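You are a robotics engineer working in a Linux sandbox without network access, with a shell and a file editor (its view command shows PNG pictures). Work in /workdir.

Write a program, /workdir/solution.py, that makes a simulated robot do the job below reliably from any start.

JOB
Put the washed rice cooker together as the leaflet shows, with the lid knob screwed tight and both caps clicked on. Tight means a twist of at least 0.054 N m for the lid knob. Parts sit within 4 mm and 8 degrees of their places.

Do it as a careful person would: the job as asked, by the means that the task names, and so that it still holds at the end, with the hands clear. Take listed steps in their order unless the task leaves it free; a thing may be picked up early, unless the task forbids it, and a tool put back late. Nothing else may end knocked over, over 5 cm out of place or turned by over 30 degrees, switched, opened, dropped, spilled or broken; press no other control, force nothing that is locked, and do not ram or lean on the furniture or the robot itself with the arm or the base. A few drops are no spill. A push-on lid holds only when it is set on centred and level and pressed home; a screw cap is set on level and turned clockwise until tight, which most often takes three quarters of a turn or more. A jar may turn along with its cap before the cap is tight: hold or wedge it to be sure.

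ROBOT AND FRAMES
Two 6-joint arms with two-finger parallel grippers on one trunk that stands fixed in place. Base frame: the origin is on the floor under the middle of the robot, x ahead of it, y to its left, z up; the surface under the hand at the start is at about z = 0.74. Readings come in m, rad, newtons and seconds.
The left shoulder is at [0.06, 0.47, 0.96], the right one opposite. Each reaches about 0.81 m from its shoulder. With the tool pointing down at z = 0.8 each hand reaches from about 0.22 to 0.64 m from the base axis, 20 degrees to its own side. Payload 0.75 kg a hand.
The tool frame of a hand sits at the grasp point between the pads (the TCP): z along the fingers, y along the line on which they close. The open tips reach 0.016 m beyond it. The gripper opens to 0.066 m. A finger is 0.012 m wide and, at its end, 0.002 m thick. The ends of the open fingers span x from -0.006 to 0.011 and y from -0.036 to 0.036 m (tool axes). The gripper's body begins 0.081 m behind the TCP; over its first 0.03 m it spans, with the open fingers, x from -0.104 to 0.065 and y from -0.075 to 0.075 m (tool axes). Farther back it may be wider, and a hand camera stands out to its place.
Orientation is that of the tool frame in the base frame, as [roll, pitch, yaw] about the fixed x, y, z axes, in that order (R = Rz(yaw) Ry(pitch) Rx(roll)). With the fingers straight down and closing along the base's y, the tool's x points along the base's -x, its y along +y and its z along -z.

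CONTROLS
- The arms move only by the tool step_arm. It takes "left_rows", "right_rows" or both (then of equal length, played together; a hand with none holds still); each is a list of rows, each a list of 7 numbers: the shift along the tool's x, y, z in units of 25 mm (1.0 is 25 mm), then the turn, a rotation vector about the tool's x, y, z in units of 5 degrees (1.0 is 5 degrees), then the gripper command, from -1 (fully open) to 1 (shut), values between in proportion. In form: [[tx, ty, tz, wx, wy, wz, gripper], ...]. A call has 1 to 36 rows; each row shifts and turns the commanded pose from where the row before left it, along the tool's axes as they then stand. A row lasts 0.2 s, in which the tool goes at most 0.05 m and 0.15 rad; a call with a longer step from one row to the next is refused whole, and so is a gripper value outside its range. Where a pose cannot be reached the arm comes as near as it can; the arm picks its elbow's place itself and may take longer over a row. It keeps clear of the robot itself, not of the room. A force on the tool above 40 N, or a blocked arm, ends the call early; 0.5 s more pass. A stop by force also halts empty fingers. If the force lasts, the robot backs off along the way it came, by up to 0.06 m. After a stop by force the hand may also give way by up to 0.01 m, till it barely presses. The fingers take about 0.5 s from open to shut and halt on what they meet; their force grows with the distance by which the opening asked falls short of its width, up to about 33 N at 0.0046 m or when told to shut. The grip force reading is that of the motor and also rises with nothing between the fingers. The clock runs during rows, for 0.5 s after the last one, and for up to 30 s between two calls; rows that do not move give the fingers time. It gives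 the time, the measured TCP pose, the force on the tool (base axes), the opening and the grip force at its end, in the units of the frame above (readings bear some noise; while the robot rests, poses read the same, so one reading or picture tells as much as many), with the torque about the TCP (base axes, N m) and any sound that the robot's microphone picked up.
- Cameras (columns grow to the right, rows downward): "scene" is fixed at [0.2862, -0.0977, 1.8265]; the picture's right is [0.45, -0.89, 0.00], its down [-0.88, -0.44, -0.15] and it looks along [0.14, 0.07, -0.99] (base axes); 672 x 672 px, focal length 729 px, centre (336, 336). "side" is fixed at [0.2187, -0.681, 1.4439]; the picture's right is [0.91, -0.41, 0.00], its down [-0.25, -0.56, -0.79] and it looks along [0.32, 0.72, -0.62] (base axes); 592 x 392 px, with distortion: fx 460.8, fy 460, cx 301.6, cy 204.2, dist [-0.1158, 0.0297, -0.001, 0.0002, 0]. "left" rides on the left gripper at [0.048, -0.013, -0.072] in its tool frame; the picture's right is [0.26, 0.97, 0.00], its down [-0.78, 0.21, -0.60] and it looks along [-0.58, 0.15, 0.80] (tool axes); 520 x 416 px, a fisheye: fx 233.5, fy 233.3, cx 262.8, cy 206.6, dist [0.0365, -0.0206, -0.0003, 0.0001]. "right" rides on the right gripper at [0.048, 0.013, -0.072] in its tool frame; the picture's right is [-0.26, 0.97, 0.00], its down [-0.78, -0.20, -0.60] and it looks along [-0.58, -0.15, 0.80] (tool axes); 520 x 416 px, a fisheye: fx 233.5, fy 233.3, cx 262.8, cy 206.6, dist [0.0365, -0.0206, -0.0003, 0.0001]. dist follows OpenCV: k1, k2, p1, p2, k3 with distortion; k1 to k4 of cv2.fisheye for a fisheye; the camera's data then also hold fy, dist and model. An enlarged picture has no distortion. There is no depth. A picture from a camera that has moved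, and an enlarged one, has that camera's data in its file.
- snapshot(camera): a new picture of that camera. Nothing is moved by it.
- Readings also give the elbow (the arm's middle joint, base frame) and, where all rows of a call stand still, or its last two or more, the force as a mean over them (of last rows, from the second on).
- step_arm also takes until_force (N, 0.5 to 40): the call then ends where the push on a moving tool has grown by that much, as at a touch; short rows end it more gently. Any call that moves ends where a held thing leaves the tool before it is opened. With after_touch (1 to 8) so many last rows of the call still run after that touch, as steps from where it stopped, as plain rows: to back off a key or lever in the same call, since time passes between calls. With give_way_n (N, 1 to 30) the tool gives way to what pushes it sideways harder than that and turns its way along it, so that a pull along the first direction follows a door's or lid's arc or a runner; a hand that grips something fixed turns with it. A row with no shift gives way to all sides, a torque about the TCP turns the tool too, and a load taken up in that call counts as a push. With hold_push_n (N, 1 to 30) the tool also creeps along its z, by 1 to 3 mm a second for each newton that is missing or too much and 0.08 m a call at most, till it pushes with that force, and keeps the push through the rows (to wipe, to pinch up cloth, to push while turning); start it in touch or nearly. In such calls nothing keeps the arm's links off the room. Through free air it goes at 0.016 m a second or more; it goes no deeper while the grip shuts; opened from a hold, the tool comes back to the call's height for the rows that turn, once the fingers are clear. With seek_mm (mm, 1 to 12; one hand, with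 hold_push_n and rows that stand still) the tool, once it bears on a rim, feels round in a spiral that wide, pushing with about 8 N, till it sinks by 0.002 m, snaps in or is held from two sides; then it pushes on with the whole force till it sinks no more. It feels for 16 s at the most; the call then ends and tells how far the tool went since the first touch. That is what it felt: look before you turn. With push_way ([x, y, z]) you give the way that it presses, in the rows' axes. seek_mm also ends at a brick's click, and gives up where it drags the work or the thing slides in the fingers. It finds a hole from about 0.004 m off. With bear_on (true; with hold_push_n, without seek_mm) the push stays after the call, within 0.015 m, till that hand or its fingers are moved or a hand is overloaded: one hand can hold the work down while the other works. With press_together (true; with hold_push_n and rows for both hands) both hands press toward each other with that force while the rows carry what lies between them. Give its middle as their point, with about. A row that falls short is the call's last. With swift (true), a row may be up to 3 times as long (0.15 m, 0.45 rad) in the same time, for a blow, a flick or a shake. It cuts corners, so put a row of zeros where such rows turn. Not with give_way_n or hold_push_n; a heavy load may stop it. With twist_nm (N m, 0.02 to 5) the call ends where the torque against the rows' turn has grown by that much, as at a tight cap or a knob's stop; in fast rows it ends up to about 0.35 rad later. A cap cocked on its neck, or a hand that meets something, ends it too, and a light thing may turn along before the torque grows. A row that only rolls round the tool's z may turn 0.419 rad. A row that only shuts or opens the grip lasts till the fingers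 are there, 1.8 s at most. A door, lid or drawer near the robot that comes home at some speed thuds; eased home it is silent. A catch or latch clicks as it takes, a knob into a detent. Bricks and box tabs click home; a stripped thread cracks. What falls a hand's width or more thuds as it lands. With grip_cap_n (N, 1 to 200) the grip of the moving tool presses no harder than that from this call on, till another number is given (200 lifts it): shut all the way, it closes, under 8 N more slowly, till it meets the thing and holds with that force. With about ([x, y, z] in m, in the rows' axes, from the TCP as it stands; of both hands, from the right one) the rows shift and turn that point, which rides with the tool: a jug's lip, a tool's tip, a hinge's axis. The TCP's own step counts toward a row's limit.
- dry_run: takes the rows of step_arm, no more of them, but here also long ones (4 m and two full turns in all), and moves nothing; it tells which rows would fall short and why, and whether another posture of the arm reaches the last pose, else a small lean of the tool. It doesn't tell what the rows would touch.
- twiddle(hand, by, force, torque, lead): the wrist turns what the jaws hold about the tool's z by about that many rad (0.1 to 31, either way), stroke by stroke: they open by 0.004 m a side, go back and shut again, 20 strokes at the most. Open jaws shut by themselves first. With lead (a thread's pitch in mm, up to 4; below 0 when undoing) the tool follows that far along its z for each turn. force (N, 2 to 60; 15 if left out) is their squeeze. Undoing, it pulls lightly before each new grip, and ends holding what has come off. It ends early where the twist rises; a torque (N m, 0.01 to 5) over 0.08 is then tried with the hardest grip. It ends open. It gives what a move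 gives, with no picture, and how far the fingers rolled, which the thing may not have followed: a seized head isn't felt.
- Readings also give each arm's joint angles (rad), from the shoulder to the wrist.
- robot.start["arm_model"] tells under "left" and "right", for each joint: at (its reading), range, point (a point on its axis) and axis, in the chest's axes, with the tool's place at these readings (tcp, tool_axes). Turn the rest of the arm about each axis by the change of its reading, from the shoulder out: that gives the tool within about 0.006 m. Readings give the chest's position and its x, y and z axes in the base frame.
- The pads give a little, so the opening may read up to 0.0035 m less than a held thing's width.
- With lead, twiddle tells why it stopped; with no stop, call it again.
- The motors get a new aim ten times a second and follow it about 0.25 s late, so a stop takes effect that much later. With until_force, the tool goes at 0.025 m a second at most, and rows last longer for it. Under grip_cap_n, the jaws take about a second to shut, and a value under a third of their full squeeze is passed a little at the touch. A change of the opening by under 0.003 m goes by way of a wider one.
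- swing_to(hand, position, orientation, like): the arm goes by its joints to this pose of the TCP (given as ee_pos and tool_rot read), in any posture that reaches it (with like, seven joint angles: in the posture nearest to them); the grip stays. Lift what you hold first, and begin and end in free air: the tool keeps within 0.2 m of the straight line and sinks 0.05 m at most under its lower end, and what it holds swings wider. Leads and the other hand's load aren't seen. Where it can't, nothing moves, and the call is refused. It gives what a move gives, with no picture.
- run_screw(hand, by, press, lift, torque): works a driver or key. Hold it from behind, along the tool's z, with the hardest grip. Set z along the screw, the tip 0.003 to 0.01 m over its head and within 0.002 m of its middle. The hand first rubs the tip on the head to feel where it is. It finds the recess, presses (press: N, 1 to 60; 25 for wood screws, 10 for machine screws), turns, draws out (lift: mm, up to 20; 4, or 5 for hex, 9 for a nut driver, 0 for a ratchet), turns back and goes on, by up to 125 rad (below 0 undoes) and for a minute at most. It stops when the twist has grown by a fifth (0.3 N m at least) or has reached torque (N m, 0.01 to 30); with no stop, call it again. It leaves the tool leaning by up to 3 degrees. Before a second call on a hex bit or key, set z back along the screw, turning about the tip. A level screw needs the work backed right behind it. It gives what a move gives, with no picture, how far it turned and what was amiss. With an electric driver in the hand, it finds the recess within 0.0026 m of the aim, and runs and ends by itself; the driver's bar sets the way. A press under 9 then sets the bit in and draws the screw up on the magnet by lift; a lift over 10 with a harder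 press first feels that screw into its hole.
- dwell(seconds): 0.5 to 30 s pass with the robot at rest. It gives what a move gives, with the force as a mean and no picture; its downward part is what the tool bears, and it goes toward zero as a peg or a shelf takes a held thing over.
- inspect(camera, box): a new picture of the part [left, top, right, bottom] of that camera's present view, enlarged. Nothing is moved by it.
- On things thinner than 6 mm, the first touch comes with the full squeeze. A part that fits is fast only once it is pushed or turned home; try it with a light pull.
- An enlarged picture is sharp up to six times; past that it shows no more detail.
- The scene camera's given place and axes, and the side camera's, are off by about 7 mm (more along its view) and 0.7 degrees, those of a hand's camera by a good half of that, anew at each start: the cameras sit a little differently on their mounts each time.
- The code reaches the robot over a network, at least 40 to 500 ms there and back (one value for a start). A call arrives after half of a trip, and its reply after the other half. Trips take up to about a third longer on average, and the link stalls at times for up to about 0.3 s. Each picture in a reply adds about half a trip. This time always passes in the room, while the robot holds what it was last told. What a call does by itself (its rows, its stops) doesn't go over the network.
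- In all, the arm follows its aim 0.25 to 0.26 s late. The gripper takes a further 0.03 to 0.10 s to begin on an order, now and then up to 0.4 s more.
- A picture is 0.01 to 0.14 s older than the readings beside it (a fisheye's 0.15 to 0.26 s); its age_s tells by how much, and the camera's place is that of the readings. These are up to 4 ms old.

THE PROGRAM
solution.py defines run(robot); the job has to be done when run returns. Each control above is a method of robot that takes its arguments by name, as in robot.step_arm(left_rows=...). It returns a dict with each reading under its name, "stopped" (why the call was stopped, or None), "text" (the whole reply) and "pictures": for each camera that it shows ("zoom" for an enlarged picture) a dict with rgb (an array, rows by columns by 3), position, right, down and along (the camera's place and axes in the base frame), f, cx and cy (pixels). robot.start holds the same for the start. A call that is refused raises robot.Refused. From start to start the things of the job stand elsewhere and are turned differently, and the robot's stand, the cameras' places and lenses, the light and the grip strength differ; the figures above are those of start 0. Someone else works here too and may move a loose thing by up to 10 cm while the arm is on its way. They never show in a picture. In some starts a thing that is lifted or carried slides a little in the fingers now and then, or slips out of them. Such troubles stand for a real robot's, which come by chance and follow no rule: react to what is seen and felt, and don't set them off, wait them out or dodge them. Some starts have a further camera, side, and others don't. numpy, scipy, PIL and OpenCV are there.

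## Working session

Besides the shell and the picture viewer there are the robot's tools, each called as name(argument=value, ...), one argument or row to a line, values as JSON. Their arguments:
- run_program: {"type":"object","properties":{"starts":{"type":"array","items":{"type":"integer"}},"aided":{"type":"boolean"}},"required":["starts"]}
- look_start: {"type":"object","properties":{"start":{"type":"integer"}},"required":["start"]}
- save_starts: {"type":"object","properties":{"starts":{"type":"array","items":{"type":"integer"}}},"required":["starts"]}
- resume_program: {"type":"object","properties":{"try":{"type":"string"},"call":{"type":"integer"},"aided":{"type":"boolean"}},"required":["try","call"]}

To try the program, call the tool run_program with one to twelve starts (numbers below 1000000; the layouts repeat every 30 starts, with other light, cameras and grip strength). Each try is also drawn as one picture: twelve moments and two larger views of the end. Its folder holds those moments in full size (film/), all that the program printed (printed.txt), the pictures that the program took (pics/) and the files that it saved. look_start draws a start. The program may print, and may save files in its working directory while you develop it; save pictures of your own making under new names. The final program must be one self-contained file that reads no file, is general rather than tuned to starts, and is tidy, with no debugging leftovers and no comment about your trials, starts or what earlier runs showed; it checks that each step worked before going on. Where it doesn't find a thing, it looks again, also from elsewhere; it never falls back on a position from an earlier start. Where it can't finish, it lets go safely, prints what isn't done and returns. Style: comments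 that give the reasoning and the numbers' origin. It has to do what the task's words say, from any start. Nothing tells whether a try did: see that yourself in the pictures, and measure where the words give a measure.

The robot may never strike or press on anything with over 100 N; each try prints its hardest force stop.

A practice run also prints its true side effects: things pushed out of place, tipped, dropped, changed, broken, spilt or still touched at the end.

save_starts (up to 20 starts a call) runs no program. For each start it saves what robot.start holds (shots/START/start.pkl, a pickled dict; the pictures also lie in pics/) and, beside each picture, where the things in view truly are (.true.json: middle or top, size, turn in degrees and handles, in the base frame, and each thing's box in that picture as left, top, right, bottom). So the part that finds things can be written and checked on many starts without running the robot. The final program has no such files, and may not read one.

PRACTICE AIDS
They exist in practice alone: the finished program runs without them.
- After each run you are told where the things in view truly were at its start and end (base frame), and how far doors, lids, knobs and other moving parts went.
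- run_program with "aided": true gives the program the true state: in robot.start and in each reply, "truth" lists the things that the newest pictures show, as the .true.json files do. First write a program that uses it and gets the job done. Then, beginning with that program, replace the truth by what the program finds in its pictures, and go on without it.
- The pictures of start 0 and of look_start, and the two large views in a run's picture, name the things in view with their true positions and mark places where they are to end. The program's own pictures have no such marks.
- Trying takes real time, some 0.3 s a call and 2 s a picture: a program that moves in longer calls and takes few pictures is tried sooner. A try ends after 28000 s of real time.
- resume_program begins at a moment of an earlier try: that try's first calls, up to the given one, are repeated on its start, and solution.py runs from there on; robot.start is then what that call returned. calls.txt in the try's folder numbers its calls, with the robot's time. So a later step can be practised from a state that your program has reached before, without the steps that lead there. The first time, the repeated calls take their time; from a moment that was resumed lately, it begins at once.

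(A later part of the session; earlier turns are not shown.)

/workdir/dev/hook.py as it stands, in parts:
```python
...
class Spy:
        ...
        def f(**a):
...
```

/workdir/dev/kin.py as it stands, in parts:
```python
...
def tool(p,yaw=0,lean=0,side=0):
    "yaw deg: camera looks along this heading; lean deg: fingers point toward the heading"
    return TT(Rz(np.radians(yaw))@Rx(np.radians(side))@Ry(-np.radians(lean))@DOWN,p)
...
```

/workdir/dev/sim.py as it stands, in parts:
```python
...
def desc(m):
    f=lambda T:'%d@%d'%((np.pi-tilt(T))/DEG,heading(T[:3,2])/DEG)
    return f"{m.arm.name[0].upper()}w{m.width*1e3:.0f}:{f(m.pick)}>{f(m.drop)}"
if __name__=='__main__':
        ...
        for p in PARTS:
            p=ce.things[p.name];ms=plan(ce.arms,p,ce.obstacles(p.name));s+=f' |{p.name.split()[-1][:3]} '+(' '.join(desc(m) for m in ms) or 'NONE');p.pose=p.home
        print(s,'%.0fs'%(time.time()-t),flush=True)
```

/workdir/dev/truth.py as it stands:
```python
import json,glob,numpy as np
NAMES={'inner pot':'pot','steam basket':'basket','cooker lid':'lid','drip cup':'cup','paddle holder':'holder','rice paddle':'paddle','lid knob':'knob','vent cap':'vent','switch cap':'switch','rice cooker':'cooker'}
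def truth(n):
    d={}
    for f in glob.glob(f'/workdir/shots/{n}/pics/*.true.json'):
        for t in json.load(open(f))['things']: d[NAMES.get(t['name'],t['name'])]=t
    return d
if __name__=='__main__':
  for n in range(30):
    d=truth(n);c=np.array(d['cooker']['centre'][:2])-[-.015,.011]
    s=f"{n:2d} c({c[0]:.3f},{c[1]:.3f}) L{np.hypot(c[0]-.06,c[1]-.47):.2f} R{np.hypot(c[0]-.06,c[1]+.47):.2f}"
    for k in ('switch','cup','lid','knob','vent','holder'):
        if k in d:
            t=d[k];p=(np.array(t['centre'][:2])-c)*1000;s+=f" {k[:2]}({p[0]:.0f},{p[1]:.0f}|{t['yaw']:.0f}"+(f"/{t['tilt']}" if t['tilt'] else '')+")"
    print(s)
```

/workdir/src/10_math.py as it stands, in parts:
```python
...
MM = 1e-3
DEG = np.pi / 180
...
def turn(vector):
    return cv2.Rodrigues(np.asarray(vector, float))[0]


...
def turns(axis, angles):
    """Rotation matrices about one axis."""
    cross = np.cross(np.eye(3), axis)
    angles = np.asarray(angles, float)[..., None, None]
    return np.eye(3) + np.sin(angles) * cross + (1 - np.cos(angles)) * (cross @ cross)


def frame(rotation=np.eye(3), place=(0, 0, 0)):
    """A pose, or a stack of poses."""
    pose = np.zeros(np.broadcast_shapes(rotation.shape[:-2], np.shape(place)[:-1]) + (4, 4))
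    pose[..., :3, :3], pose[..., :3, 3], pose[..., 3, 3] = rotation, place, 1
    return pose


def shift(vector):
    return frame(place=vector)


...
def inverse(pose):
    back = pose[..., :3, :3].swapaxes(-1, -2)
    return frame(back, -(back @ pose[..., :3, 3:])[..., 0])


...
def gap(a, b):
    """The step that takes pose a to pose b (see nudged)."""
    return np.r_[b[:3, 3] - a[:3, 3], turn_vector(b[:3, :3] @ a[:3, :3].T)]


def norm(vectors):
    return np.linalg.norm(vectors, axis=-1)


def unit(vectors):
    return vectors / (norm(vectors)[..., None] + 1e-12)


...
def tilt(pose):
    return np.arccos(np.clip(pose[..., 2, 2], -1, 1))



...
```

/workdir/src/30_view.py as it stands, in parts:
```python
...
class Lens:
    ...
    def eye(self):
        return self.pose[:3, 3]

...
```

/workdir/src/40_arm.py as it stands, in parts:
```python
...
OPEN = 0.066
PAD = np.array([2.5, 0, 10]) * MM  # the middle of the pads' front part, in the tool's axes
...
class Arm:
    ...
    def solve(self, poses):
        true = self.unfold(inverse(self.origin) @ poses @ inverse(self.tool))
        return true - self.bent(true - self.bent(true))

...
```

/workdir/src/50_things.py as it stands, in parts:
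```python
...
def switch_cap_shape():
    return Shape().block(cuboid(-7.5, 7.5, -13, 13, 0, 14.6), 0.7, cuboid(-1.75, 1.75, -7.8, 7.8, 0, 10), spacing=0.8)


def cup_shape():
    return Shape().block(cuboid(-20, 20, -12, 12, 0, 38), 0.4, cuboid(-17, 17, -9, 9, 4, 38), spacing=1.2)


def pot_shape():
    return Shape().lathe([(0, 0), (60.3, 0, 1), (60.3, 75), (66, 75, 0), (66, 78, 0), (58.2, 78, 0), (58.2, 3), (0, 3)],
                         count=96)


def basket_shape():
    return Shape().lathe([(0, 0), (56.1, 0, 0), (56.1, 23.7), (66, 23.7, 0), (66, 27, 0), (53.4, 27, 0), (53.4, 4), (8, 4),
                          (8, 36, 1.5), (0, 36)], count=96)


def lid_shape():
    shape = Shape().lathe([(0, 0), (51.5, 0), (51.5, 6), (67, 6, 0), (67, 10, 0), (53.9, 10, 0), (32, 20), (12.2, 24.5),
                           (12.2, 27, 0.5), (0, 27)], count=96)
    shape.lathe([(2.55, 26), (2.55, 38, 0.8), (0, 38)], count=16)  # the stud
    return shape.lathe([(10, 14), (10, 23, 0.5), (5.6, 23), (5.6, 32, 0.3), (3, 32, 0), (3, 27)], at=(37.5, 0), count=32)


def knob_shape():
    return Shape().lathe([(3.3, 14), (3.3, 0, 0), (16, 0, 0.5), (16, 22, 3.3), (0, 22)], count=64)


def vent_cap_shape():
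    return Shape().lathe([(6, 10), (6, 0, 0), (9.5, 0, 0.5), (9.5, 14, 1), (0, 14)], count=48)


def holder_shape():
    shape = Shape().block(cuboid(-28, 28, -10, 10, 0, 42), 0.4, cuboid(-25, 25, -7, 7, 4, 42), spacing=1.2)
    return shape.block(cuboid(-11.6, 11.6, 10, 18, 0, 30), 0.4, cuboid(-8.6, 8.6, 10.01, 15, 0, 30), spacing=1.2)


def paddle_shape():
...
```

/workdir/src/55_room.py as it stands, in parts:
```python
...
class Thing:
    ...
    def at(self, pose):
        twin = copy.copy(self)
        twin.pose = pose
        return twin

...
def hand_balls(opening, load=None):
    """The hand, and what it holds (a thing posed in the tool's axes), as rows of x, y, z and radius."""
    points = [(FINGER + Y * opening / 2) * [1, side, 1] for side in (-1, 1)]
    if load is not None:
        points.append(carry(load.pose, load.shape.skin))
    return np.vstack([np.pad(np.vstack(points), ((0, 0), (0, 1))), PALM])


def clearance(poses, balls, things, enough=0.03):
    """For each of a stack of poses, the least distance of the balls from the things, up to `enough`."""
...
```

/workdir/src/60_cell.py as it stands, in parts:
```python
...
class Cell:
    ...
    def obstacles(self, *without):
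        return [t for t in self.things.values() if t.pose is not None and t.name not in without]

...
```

```bash
cd /workdir && cat > src/70_plan.py <<'E'


# ---------------------------------------------------------------- parts and the ways to take them

class Part(Thing):
    """A loose part: where it belongs, how far it slides in there, and the ways to take it.

    `order` is its symmetry about z (24 for a round part). A hold is (point, closing axis, width, cost) in the
    part's axes and mm; the hand may come to it from any side around the closing axis. `rests` are the quarter
    turns that lay it on its other sides, and `proud` is how far above its place it is let go.
    """

    def __init__(self, name, shape, base, home, depth, order, holds, rests=(), proud=0.0):
        super().__init__(name, shape)
        self.base, self.home, self.order = base, shift(np.array(home) * MM), order
        self.depth, self.proud = (depth - proud) * MM, proud * MM
        self.rests = [np.eye(3)] + [turn(axis * 90 * DEG) for axis in rests]
        self.likes = frame(turns(Z, np.arange(order) * 2 * np.pi / order))  # the turns under which it looks the same
        grasps, widths, costs = [], [], []
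        for point, axis, width, cost in holds:
            for way, angle in itertools.product((1, -1), np.arange(-180, 180, 7.5) * DEG):
                along = turns(axis, angle) @ unit(axis * axis[2] - Z)
                axes = np.column_stack([np.cross(way * axis, along), way * axis, along])
                grasp = frame(axes, np.array(point) * MM - axes @ PAD)
                free = [clearance(grasp[None], hand_balls(opening), [self.at(np.eye(4))])[0]
                        for opening in (width * MM, min(width * MM + 0.012, OPEN))]
                if free[0] > -1.6 * MM and free[1] > 0.5 * MM and (rests or abs(angle) < 92 * DEG):
                    grasps.append(grasp), widths.append(width * MM), costs.append(cost)
        self.grasps = self.likes @ np.array(grasps)[:, None]  # row i holds grasp i at each of those turns
        self.widths, self.costs = np.array(widths), np.array(costs, float)

    def resting(self, rotation, place):
        """The pose in which it lies, so turned, with its middle over that place."""
        centre = rotation @ self.middle
        return frame(rotation, place - [centre[0], centre[1], (self.shape.skin @ rotation[2]).min()])

    def offset(self, pose, goal):
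        """The step (see nudged) from a goal to the pose, or to the nearest one that looks the same."""
        step = min((gap(goal, like) for like in pose @ self.likes), key=lambda s: norm(s[3:]))
        return step * [1, 1, 1, 1, 1, self.order <= 2]

    def shun(self, row):
        """Makes a grasp that has failed, and those much like it, dearer."""
        unlike = norm((self.grasps[:, 0] - self.grasps[row, 0])[:, :3].reshape(-1, 12))
        self.costs += 2 * np.exp(-(unlike / 0.3) ** 2)


def around(count):
    return turns(Z, np.arange(count) * np.pi / count) @ Y


def make_parts():
    """In the leaflet's order. The pot is held across its wall and flange, and the lid by its stud."""
    return [
        Part('switch cap', switch_cap_shape(), 'cooker', (-96.4, 0, 42.2), 10, 2,
             [((0, 0, 9.5), Y, 26, 0), ((0, 0, 9.5), X, 15, 0), ((0, 0, 7.3), Y, 26, 1)], (X, Y, 2 * X), proud=2),
        Part('drip cup', cup_shape(), 'cooker', (0, 100.9, 50), 16, 2,
             [((0, 0, 29), X, 40, 0), ((0, 0, 29), Y, 24, 0), ((-11, 0, 30), Y, 24, 0.5), ((11, 0, 30), Y, 24, 0.5),
              ((0, 10.5, 32), Y, 3, 2), ((-8, 10.5, 32), Y, 3, 2.5), ((8, 10.5, 32), Y, 3, 2.5)], (X, Y, 2 * X)),
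        Part('inner pot', pot_shape(), 'cooker', (0, 0, 45), 60, 24, [((0, 61.3, 70), turn(-12 * DEG * X) @ Y, 7, 0)]),
        Part('steam basket', basket_shape(), 'inner pot', (0, 0, 99.3), 24, 24, [((0, 0, 28), Y, 16.2, 0)]),
        Part('lid', lid_shape(), 'steam basket', (0, 0, 120.3), 6, 1, [((0, 0, 35.6), axis, 5, 0) for axis in around(12)]),
        Part('lid knob', knob_shape(), 'lid', (0, 0, 147.3), 11, 24, [((0, 0, 14), Y, 32, 0)], (Y, 2 * Y), proud=3),
        Part('vent cap', vent_cap_shape(), 'lid', (37.5, 0, 143.3), 9, 24, [((0, 0, 11.5), Y, 19, 0)], (Y, 2 * Y), proud=4),
        Part('paddle holder', holder_shape(), 'cooker', (0, -100.3, 50), 29, 1,
             [((0, -1, 32), X, 56, 0.5), ((0, 0, 37), Y, 20, 0.5), ((-19, 0, 33), Y, 20, 0.5), ((19, 0, 33), Y, 20, 0.5),
              ((0, -8.5, 36), Y, 3, 2), ((-15, -8.5, 36), Y, 3, 2.5), ((15, -8.5, 36), Y, 3, 2.5)], (X, -X, Y, -Y, 2 * X)),
        Part('paddle', paddle_shape(), 'paddle holder', (0, -100.3, 54), 39, 2,
             [((0, 0, 125), Y, 9, 0), ((0, 0, 125), X, 20, 0.5)], (X,)),
    ]


# ---------------------------------------------------------------- planning

# How much wider than a part the fingers open: to take it, where there is room and at the least, and to let it go.
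WIDE_GAP, TIGHT_GAP, DROP_GAP = 0.016, 0.007, 0.004
MOVE_COST = 6.0  # of laying a part down on the way, against the costs of awkward grasps (about 1 each)


def way_out(tool):
    """The steepest way, per metre of height, on which the fingers pass what lies between them."""
    way = Z - tool[..., 2, 1:2] * tool[..., :3, 1]
    return way / np.maximum(way[..., 2:], 0.4)


def backed(tool, height):
    return shift(way_out(tool) * height) @ tool


class Choices:
    """What each grasp of a part at one pose costs one arm; infinite where it is out of reach or would hit something."""

    def __init__(self, arm, part, pose, taking, rise):
        self.arm, self.part, self.pose, self.taking, self.rise = arm, part, pose, taking, rise
        self.tools = pose @ part.grasps
        self.cost = np.full(self.tools.shape[:2], np.inf)
        lean = np.pi - tilt(self.tools)
        able = (lean < 95 * DEG) & (abs(self.tools[..., 2, 1]) < 0.8)
        joints = arm.solve(self.tools[able])
        room = np.minimum(arm.room(joints), arm.room(arm.solve(shift(Z * rise) @ self.tools[able])))
        cost = ((lean[able] / (45 * DEG)) ** 2 + (np.maximum(0.4 - room, 0) / 0.25) ** 2 +
                (joints[:, 3] / 1.8) ** 2 + (joints[:, 5] / 2.6) ** 4)
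        self.cost[able] = np.where(room > 0, cost, np.inf)
        self.cost += part.costs[:, None] / 2
        self.checked = np.isinf(self.cost)

    def check(self, row, things):
        """Adds what tight room costs for one row of grasps."""
        todo = ~self.checked[row]
        opening = min(self.part.widths[row] + (TIGHT_GAP if self.taking else DROP_GAP), OPEN)
        poses = np.concatenate([backed(self.tools[row, todo], height) for height in (0, 0.012, self.rise)])
        free = clearance(poses, hand_balls(opening), things, 0.01).reshape(3, -1).min(0)
        self.cost[row, todo] += np.where(free > 0.8 * MM, (np.maximum(6 * MM - free, 0) / (4 * MM)) ** 2, np.inf)
        self.checked[row] = True


class Move:
    """One arm takes a part with one grasp and sets it down."""

    def __init__(self, take, put, row):
        self.arm, self.width, self.row = take.arm, take.part.widths[row], row
        self.cost = take.cost[row].min() + put.cost[row].min()
        self.grasp = take.part.grasps[row, take.cost[row].argmin()]
        self.pick, self.drop = take.tools[row, take.cost[row].argmin()], put.tools[row, put.cost[row].argmin()]
        self.goal = self.drop @ inverse(self.grasp)


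def station(arms, part, pose, rise):
    return [[Choices(arm, part, pose, taking, rise) for taking in (True, False)] for arm in arms]


def cheapest(stations, things, most=3):
    """The cheapest chain of moves from the first station to the last, by way of any others.

    A station is a list of (taking, putting) choices, one pair for each arm. Room is checked only for the
    grasps that the cheapest chain would use, until that chain has none left unchecked.
    """
    costs = np.array([[[c.cost.min(1) for c in pair] for pair in pairs] for pairs in stations])
    while True:
        take, put = (costs[:, :, k].reshape(len(stations), -1) for k in (0, 1))
        reached, steps, best = np.r_[0, np.full(len(stations) - 1, np.inf)], [], (np.inf, 0)
        for count in range(1, most + 1):
            held = reached[:, None] + take
            laid = held.min(0) + put
            steps.append((held.argmin(0), laid.argmin(1)))
            reached = laid.min(1) + MOVE_COST
            best = min(best, (reached[-1], count))
            reached[-1] = np.inf
        if np.isinf(best[0]):
            return []
        chain, end = [], len(stations) - 1
        for sources, grasps in steps[best[1] - 1::-1]:
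            chain.insert(0, (sources[grasps[end]], end, *divmod(grasps[end], costs.shape[-1])))
            end = chain[0][0]
        fresh = [(stop, arm, k, row) for *ends, arm, row in chain for k, stop in enumerate(ends)
                 if not stations[stop][arm][k].checked[row].all()]
        if not fresh:
            return [Move(stations[a][arm][0], stations[b][arm][1], row) for a, b, arm, row in chain]
        for stop, arm, k, row in fresh:
            stations[stop][arm][k].check(row, things)
            costs[stop, arm, k, row] = stations[stop][arm][k].cost[row].min()


def free_spots(part, things, count=5):
    """Places on the board, well apart, with the most room around them and near the middle between the arms."""
    grid = np.array([(x, y, 0) for x in np.arange(-0.21, 0.08, 0.01) for y in np.arange(-0.29, 0.29, 0.01)])
    reach = norm(part.shape.skin[:, :2] - part.middle[:2]).max()
    standing = [t for t in things if t.name not in ('board', 'table')]
    column = np.array([(0, 0, z, 0) for z in (0.004, 0.02, 0.04)])
    free = clearance(shift(grid), column, standing, 0.15) - reach
    on_board = np.minimum(grid[:, 0] + 0.23, 0.1 - grid[:, 0]).clip(None, 0.31 - abs(grid[:, 1])) > 0.02 + 0.3 * reach
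    worth = np.where(on_board & (free > 7 * MM), np.minimum(free, 0.05) - 0.12 * norm(grid[:, :2] - [-0.17, 0]), -np.inf)
    spots = []
    while len(spots) < count and np.isfinite(worth.max()):
        spots.append(grid[worth.argmax()])
        worth[norm(grid - spots[-1]) < 0.07] = -np.inf
    return spots


def plan(arms, part, things, goal):
    """The moves that bring a part to its goal, directly or by laying it on the board to turn it or hand it over."""
    first, last = station(arms, part, part.pose, 0.04), station(arms, part, goal, part.depth + 0.01)
    moves = cheapest([first, last], things, most=1)
    if moves and moves[0].cost < MOVE_COST + 2:
        return moves
    yaws = turns(Z, np.arange(24 // part.order) * 15 * DEG)
    rests = part.rests if tilt(part.pose) > 60 * DEG else part.rests[:1]
    stops = [station(arms, part, part.resting(yaw @ rest, spot), 0.03) for spot in free_spots(part, things)
             for rest in rests if rest[2, 2] > -0.9
             for yaw in (yaws if rest[2, 2] > 0.9 else turns(Z, np.arange(12) * 30 * DEG))]
    return cheapest([first] + stops + [last], things)
E
python3 - <<'E'
s=open('/workdir/dev/sim.py').read()
s=s.replace("ms=plan(ce.arms,p,ce.obstacles(p.name));","ms=plan(ce.arms,p,ce.obstacles(p.name),shift(Z*p.proud)@p.home);")
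s=s.replace('''{f(m.pick)}>{f(m.drop)}"''','''{f(m.pick)}>{f(m.drop)}({m.cost:.0f})"''')
open('/workdir/dev/sim.py','w').write(s)
E
python3 dev/sim.py
```

```text
[('switch cap', (288, 2)), ('drip cup', (436, 2)), ('inner pot', (26, 24)), ('steam basket', (32, 24)), ('lid', (518, 1)), ('lid knob', (96, 24)), ('vent cap', (96, 24)), ('paddle holder', (222, 1)), ('paddle', (148, 2))]
0 |cap NONE |cup Lw40:0@0>0@0(0) |pot Lw7:12@60>12@0(1) |bas Lw16:15@14>15@-45(0) |lid Rw5:19@27>30@104(2) Rw5:37@-30>37@59(2) |kno Lw32:15@6>75@14(4) |cap Rw19:22@116>22@59(1) Lw19:30@-15>30@0(2) |hol Rw56:15@-168>15@90(3) |pad Rw9:30@0>30@0(1) 14s
1 |cap Lw26:20@55>30@0(2) |cup Lw40:15@-79>15@-90(1) |pot Lw7:12@29>12@-30(1) |bas Lw16:22@-92>22@-45(2) |lid Rw5:45@54>45@44(3) |kno Rw32:22@-149>45@44(3) |cap Rw19:15@44>15@59(1) Lw19:37@-90>37@0(6) |hol Rw56:30@-94>30@90(5) |pad Rw9:37@0>37@0(3) 1s
2 |cap Lw26:15@24>15@0(2) |cup Lw40:15@-124>15@-90(2) |pot Lw7:12@29>12@-30(1) |bas Lw16:22@-75>22@-45(1) |lid Rw5:45@99>45@44(4) |kno Lw32:32@-63>30@-45(3) |cap Rw19:30@-62>30@89(2) Lw19:37@15>37@0(5) |hol Rw56:37@87>37@90(4) |pad Rw9:37@0>37@0(3) 1s
3 |cap Lw26:45@-29>45@0(7) |cup Lw40:0@0>0@0(0) |pot Lw7:12@-120>12@-90(1) |bas Lw16:7@14>7@-45(0) |lid Rw5:47@66>52@44(4) |kno Lw32:7@-51>7@-45(0) |cap Lw19:15@-55>15@-15(1) |hol Rw56:30@-36>30@90(3) |pad Rw9:45@0>45@0(3) 0s
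4 |cap Rw26:15@71>15@0(2) |cup Lw40:15@-84>15@-90(0) |pot Lw7:12@14>12@-30(1) |bas Lw16:22@-90>22@-45(1) |lid Rw5:30@44>30@45(1) |kno Rw32:30@-21>30@45(2) |cap Rw19:45@102>45@89(6) |hol Rw56:15@74>15@90(1) |pad Rw9:22@0>22@0(1) 1s
5 |cap Lw26:15@2>15@0(2) |cup Lw40:37@-106>37@-90(5) |pot Lw7:12@14>12@-30(1) |bas Lw16:22@-97>22@-45(1) |lid Rw5:15@54>15@-45(1) Rw5:30@89>30@29(1) |kno Rw32:7@152>30@45(1) |cap Rw19:0@0>0@0(0) Lw19:45@-30>45@-90(5) |hol Rw56:7@-99>7@90(2) |pad Rw9:22@0>22@0(1) 2s
6 |cap Rw15:7@-108>7@-165(2) Lw26:15@-75>15@0(1) |cup Lw40:0@0>0@0(0) |pot Lw7:12@-120>12@-90(1) |bas Lw16:7@29>7@-45(0) |lid Rw5:60@121>60@14(9) |kno Lw32:15@-54>15@-45(0) |cap Lw19:15@-97>15@-15(1) |hol Rw56:30@-64>30@90(3) |pad Rw9:45@0>45@0(3) 2s
7 |cap Lw26:15@-141>15@0(2) |cup Lw40:15@-97>15@-90(1) |pot Lw7:12@29>12@-30(1) |bas Lw16:22@-75>22@-45(1) |lid NONE |kno Lw32:25@-66>30@-45(1) |cap Rw19:0@0>0@0(1) Lw19:37@-29>37@0(6) |hol Rw56:37@12>37@90(4) |pad Rw9:37@0>37@0(3) 2s
8 |cap Rw26:30@-5>30@0(5) |cup Rw40:7@128>7@45(0) Lw3:30@-45>30@0(4) |pot Lw7:39@0>39@-59(4) |bas Lw16:45@45>45@-45(3) |lid Rw5:52@-9>52@59(5) |kno Lw32:45@5>45@-45(3) |cap NONE |hol Rw56:52@7>52@90(8) |pad Rw9:45@0>45@0(3) 1s
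9 |cap Rw26:37@169>37@0(8) |cup Lw40:15@-48>15@-90(1) |pot Lw7:12@30>12@-30(1) |bas Lw16:22@-75>22@-45(1) |lid Rw5:30@14>30@135(3) Lw5:30@-75>30@-15(2) |kno Lw32:30@2>30@-45(1) |cap Lw19:37@71>37@0(5) |hol Rw56:0@-117>0@-30(2) Lw56:37@-30>52@-120(5) Rw56:37@59>37@90(4) |pad Rw9:37@0>37@0(3) 2s
10 |cap Lw26:15@-105>15@0(2) |cup Lw40:7@-66>7@-90(0) |pot Lw7:12@14>12@-30(1) |bas Lw16:22@-90>22@-45(1) |lid Rw5:30@-3>30@29(1) |kno Rw32:30@-48>30@45(2) |cap Lw19:45@-125>45@-90(5) |hol Rw56:15@-115>15@90(1) |pad Rw9:22@0>22@0(1) 1s
11 |cap Lw15:15@-54>15@-90(3) Lw26:15@0>15@0(1) |cup Lw40:22@-6>22@-90(2) |pot Lw7:12@29>12@-30(1) |bas Lw16:22@-75>22@-45(1) |lid Rw5:7@71>7@-30(0) Lw5:30@-45>30@-60(2) |kno Rw32:45@-46>45@44(4) |cap Lw19:37@-90>37@0(6) |hol Rw20:13@-7>37@0(2) Rw56:37@90>37@90(4) |pad Rw9:37@0>37@0(3) 2s
12 |cap Lw26:15@-76>15@0(2) |cup Lw40:15@-74>15@-90(0) |pot Lw7:12@14>12@-30(1) |bas Lw16:22@-90>22@-45(1) |lid Rw5:30@-20>30@59(1) |kno Rw32:13@107>30@45(1) |cap Lw19:45@-92>45@-90(5) |hol Rw56:7@78>7@90(1) |pad Rw9:22@0>22@0(1) 1s
13 |cap Rw26:37@-120>37@0(7) |cup Lw40:15@9>15@-90(1) |pot Lw7:12@27>12@-30(1) |bas Lw16:22@-75>22@-45(1) |lid Rw5:44@50>52@29(4) |kno Lw32:30@-36>30@-45(3) |cap Lw19:0@0>0@0(0) Lw19:37@59>37@0(5) |hol Rw20:0@0>0@0(1) Rw56:37@-14>37@90(4) |pad Rw9:37@0>37@0(3) 2s
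14 |cap NONE |cup Lw40:15@-89>15@-90(1) |pot Lw7:12@29>12@-30(1) |bas Lw16:22@25>22@-45(2) |lid NONE |kno Lw32:8@-69>30@-45(1) |cap Rw19:7@54>7@59(0) Lw19:37@-90>37@0(6) |hol Rw20:0@0>0@0(1) Rw56:37@-14>37@90(4) |pad Rw9:37@0>37@0(3) 2s
15 |cap Lw26:15@-65>15@0(1) |cup Lw40:22@-92>22@-90(1) |pot Lw7:12@29>12@-30(1) |bas Lw16:22@-75>22@-45(1) |lid Rw5:45@51>45@44(3) |kno Lw32:30@11>30@-45(1) |cap Rw19:7@32>7@59(0) Lw19:37@-90>37@0(6) |hol Rw20:7@83>7@29(1) Rw56:37@120>37@90(4) |pad Rw9:37@0>37@0(3) 1s
16 |cap Lw26:22@-27>15@0(2) |cup Rw40:30@90>30@59(2) Lw40:15@-119>15@-90(1) |pot Lw7:12@29>12@-30(1) |bas Lw16:22@23>22@-45(2) |lid Rw5:45@59>45@59(4) |kno Lw32:30@-99>30@-45(2) |cap Rw19:22@-3>22@59(2) Lw19:37@15>37@0(5) |hol Rw20:7@24>7@75(1) Rw56:37@-14>37@90(4) |pad Rw9:37@0>37@0(3) 2s
17 |cap Lw26:15@-94>15@0(2) |cup Lw40:7@-106>7@-90(0) |pot Lw7:12@9>12@-30(1) |bas Lw16:22@-90>22@-45(1) |lid Rw5:30@-9>30@75(1) |kno Rw32:30@83>30@45(1) |cap Rw19:45@163>45@90(7) |hol Rw56:15@85>15@90(1) |pad Rw9:22@0>22@0(1) 1s
18 |cap NONE |cup Lw40:0@0>0@0(0) |pot Lw7:12@-120>12@-90(1) |bas Lw16:7@-64>7@-45(0) |lid Rw5:30@31>30@119(2) Lw5:15@-75>15@14(1) |kno Lw32:21@-70>30@-45(1) |cap Lw19:15@-179>15@-15(2) |hol Rw56:30@-162>30@90(4) |pad Rw9:45@0>45@0(3) 16s
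19 |cap Lw26:30@-25>30@0(4) |cup Lw3:22@-78>22@0(3) |pot Lw7:25@-11>25@-11(2) |bas Lw16:37@-105>37@-30(2) |lid Rw5:60@59>60@59(7) |kno Lw32:37@-38>37@-30(3) |cap NONE |hol Rw56:7@-21>7@75(1) Rw20:60@-14>60@0(8) |pad Rw9:52@0>52@0(4) 1s
20 |cap Lw26:15@13>15@0(2) |cup Lw40:15@-76>15@-90(1) |pot Lw7:12@29>12@-30(1) |bas Lw16:22@-75>22@-45(1) |lid Rw5:45@-22>45@44(3) |kno Rw32:45@-29>45@45(4) |cap Lw19:37@32>37@0(5) |hol Rw56:37@-154>37@90(4) |pad Rw9:37@0>37@0(3) 1s
21 |cap Lw26:22@-24>22@0(2) |cup Lw40:22@-138>22@-90(2) |pot Lw7:12@29>12@-30(1) |bas Lw16:30@-75>30@-30(2) |lid NONE |kno Lw32:30@-99>30@-30(2) |cap NONE |hol Lw20:60@-91>60@0(10) |pad Rw9:67@0>67@0(9) 2s
22 |cap Rw26:15@29>15@0(2) |cup Lw3:45@-35>45@0(7) |pot Lw7:12@14>12@-30(1) |bas Lw16:22@-100>22@-45(1) |lid Rw5:30@51>30@29(1) |kno Rw32:30@128>30@45(2) |cap Rw19:0@0>0@0(1) Lw19:45@-90>45@-90(5) |hol Rw56:0@0>0@0(2) |pad Rw9:22@0>22@0(1) 2s
23 |cap Rw26:22@150>22@0(4) |cup Lw40:0@0>0@0(0) |pot Lw7:12@74>12@0(1) |bas Lw16:15@14>15@-45(0) |lid Rw5:22@50>22@-45(1) Rw5:37@105>37@45(2) |kno Lw32:37@-68>37@-45(2) |cap Lw19:30@-104>30@0(2) |hol Rw56:22@-15>22@90(2) |pad Rw9:30@0>30@0(1) 1s
24 |cap Lw26:15@-7>15@0(2) |cup Lw40:15@-33>15@-90(1) |pot Lw7:12@30>12@-30(1) |bas Lw16:22@-75>22@-45(1) |lid Rw5:37@46>45@-30(4) Lw5:37@-45>37@-75(2) |kno Lw32:30@-46>30@-45(3) |cap Lw19:37@-176>37@0(5) |hol Rw20:60@-85>60@0(9) |pad Rw9:37@0>37@0(3) 2s
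25 |cap Lw26:15@1>15@0(2) |cup Lw40:32@-45>22@-90(1) |pot Lw7:12@29>12@-30(1) |bas Lw16:22@-88>22@-45(2) |lid Rw5:45@-20>45@59(4) |kno Rw32:17@-152>45@45(3) |cap Rw19:22@106>22@59(2) Lw19:37@15>37@0(5) |hol Rw20:0@0>0@0(1) Rw56:37@-14>37@90(4) |pad Rw9:37@0>37@0(3) 1s
26 |cap Rw15:22@-106>22@29(5) Lw26:15@-60>15@0(1) |cup Lw40:15@-56>15@-90(1) |pot Lw7:12@29>12@-30(1) |bas Lw16:22@-75>22@-45(1) |lid Rw5:22@5>22@105(2) Rw5:45@-30>45@59(4) |kno Lw32:15@-104>30@-45(1) |cap Lw19:3@-79>37@0(5) |hol Rw20:0@0>0@0(1) Rw56:37@120>37@90(4) |pad Rw9:37@0>37@0(3) 2s
27 |cap Rw26:7@50>7@105(2) Lw26:15@-75>15@0(1) |cup Lw3:30@-71>30@0(4) |pot Lw7:12@29>12@-30(1) |bas Lw16:22@-88>22@-45(2) |lid Rw5:45@53>45@44(3) |kno Lw32:30@-24>30@-45(1) |cap Rw19:7@8>7@59(0) Lw19:37@-90>37@0(6) |hol Rw56:37@-69>37@90(4) |pad Rw9:37@0>37@0(3) 2s
28 |cap Rw26:37@72>37@0(7) |cup Lw40:24@-36>15@-90(1) |pot Lw7:12@29>12@-30(1) |bas Lw16:22@-75>22@-45(1) |lid Rw5:45@-34>45@59(4) |kno Lw32:30@-3>30@-45(1) |cap Lw19:37@-32>37@0(8) |hol Rw20:0@0>0@0(1) Rw56:37@90>37@90(4) |pad Rw9:37@0>37@0(3) 1s
29 |cap Lw26:15@-60>15@0(2) |cup Lw40:15@-27>15@-90(0) |pot Lw7:12@14>12@-30(1) |bas Lw16:22@14>22@-45(1) |lid Rw5:37@-51>37@90(3) |kno Rw32:30@-52>30@45(2) |cap Rw19:45@-58>45@89(5) |hol Rw3:14@-5>7@0(3) |pad Rw9:22@0>22@0(1) 1s
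```

```bash
cd /workdir && python3 - <<'E'
p='src/70_plan.py';s=open(p).read()
s=s.replace("[((0, 0, 9.5), Y, 26, 0), ((0, 0, 9.5), X, 15, 0), ((0, 0, 7.3), Y, 26, 1)], (X, Y, 2 * X), proud=2),",
"""[((0, 0, 10.5), Y, 26, 0), ((0, 0, 10.5), X, 15, 0), ((-3, 0, 9.5), Y, 26, 1), ((3, 0, 9.5), Y, 26, 1),
              ((0, -7, 10.5), X, 15, 1), ((0, 7, 10.5), X, 15, 1)], (X, Y, 2 * X), proud=2),""")
s=s.replace("np.arange(-0.21, 0.08, 0.01) for y in np.arange(-0.29, 0.29, 0.01)","np.arange(-0.21, 0.08, 0.005) for y in np.arange(-0.29, 0.29, 0.01)").replace("> 0.02 + 0.3 * reach","> 0.018 + 0.25 * reach")
s=s.replace('''    return cheapest([first] + stops + [last], things)
''','''    if part.name == 'lid':  # it sits on the basket at any turn
        stops += [station(arms, part, goal @ frame(yaw), part.depth + 0.01) for yaw in yaws[1:]]
    return cheapest([first] + stops + [last], things)
''')
open(p,'w').write(s)
E
python3 dev/sim.py 0 18 14 11 7 21 9 6 3 13 | cut -c1-400
```

```text
[('switch cap', (576, 2)), ('drip cup', (436, 2)), ('inner pot', (26, 24)), ('steam basket', (32, 24)), ('lid', (518, 1)), ('lid knob', (96, 24)), ('vent cap', (96, 24)), ('paddle holder', (222, 1)), ('paddle', (148, 2))]
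0 |cap Lw26:22@161>67@0(7) |cup Lw40:0@0>0@0(0) |pot Lw7:12@60>12@0(1) |bas Lw16:15@14>15@-45(0) |lid Rw5:34@3>45@75(2) Lw5:30@-90>30@14(1) |kno Lw32:15@6>75@14(4) |cap Rw19:22@116>22@59(1) Lw19:30@-15>30@0(2) |hol Rw56:15@-168>15@90(3) |pad Rw9:30@0>30@0(1) 3s
18 |cap Lw26:22@156>67@0(7) |cup Lw40:0@0>0@0(0) |pot Lw7:12@-120>12@-90(1) |bas Lw16:7@-64>7@-45(0) |lid Rw5:30@31>30@119(2) Lw5:15@-75>15@14(1) |kno Lw32:21@-70>30@-45(1) |cap Lw19:15@-179>15@-15(2) |hol Rw56:30@-162>30@90(4) |pad Rw9:45@0>45@0(3) 1s
14 |cap Rw26:37@29>37@0(9) |cup Lw40:15@-89>15@-90(1) |pot Lw7:12@29>12@-30(1) |bas Lw16:22@25>22@-45(2) |lid Rw5:52@-9>52@75(6) Lw5:45@-90>45@15(3) |kno Lw32:8@-69>30@-45(1) |cap Rw19:7@54>7@59(0) Lw19:37@-90>37@0(6) |hol Rw20:0@0>0@0(1) Rw56:37@-14>37@90(4) |pad Rw9:37@0>37@0(3) 3s
11 |cap Lw26:15@36>15@0(3) |cup Lw40:22@-6>22@-90(2) |pot Lw7:12@29>12@-30(1) |bas Lw16:22@-75>22@-45(1) |lid Rw5:7@71>7@-30(0) Lw5:30@-45>30@-60(2) |kno Rw32:45@-46>45@44(4) |cap Lw19:37@-90>37@0(6) |hol Rw20:13@-7>37@0(2) Rw56:37@90>37@90(4) |pad Rw9:37@0>37@0(3) 2s
7 |cap Lw26:15@-141>15@0(1) |cup Lw40:15@-97>15@-90(1) |pot Lw7:12@29>12@-30(1) |bas Lw16:22@-75>22@-45(1) |lid Rw5:22@28>22@74(1) Lw5:30@-120>30@-29(1) |kno Lw32:25@-66>30@-45(1) |cap Rw19:0@0>0@0(1) Lw19:37@-29>37@0(6) |hol Rw56:37@12>37@90(4) |pad Rw9:37@0>37@0(3) 2s
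21 |cap Lw26:22@-24>22@0(2) |cup Lw40:22@-138>22@-90(2) |pot Lw7:12@29>12@-30(1) |bas Lw16:30@-75>30@-30(2) |lid Rw5:37@41>37@44(3) Lw5:30@44>30@-45(1) |kno Lw32:30@-99>30@-30(2) |cap NONE |hol Lw20:60@-91>60@0(10) |pad Rw9:67@0>67@0(9) 2s
9 |cap Rw26:37@169>37@0(7) |cup Lw40:15@-48>15@-90(1) |pot Lw7:12@30>12@-30(1) |bas Lw16:22@-75>22@-45(1) |lid Rw5:30@14>30@135(3) Lw5:30@-75>30@-15(2) |kno Lw32:30@2>30@-45(1) |cap Lw19:37@71>37@0(5) |hol Rw56:0@-117>0@-30(2) Lw56:37@-30>52@-120(5) Rw56:37@59>37@90(4) |pad Rw9:37@0>37@0(3) 2s
6 |cap Lw26:30@-18>30@0(5) |cup Lw40:0@0>0@0(0) |pot Lw7:12@-120>12@-90(1) |bas Lw16:7@29>7@-45(0) |lid Rw5:22@90>22@59(1) Lw5:7@14>7@-60(0) |kno Lw32:15@-54>15@-45(0) |cap Lw19:15@-97>15@-15(1) |hol Rw56:30@-64>30@90(3) |pad Rw9:45@0>45@0(3) 1s
3 |cap Lw26:45@-29>45@0(6) |cup Lw40:0@0>0@0(0) |pot Lw7:12@-120>12@-90(1) |bas Lw16:7@14>7@-45(0) |lid Rw5:47@66>52@44(4) |kno Lw32:7@-51>7@-45(0) |cap Lw19:15@-55>15@-15(1) |hol Rw56:30@-36>30@90(3) |pad Rw9:45@0>45@0(3) 0s
13 |cap Rw26:37@-120>37@0(6) |cup Lw40:15@9>15@-90(1) |pot Lw7:12@27>12@-30(1) |bas Lw16:22@-75>22@-45(1) |lid Rw5:44@50>52@29(4) |kno Lw32:30@-36>30@-45(3) |cap Lw19:0@0>0@0(0) Lw19:37@59>37@0(5) |hol Rw20:0@0>0@0(1) Rw56:37@-14>37@90(4) |pad Rw9:37@0>37@0(3) 2s
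```

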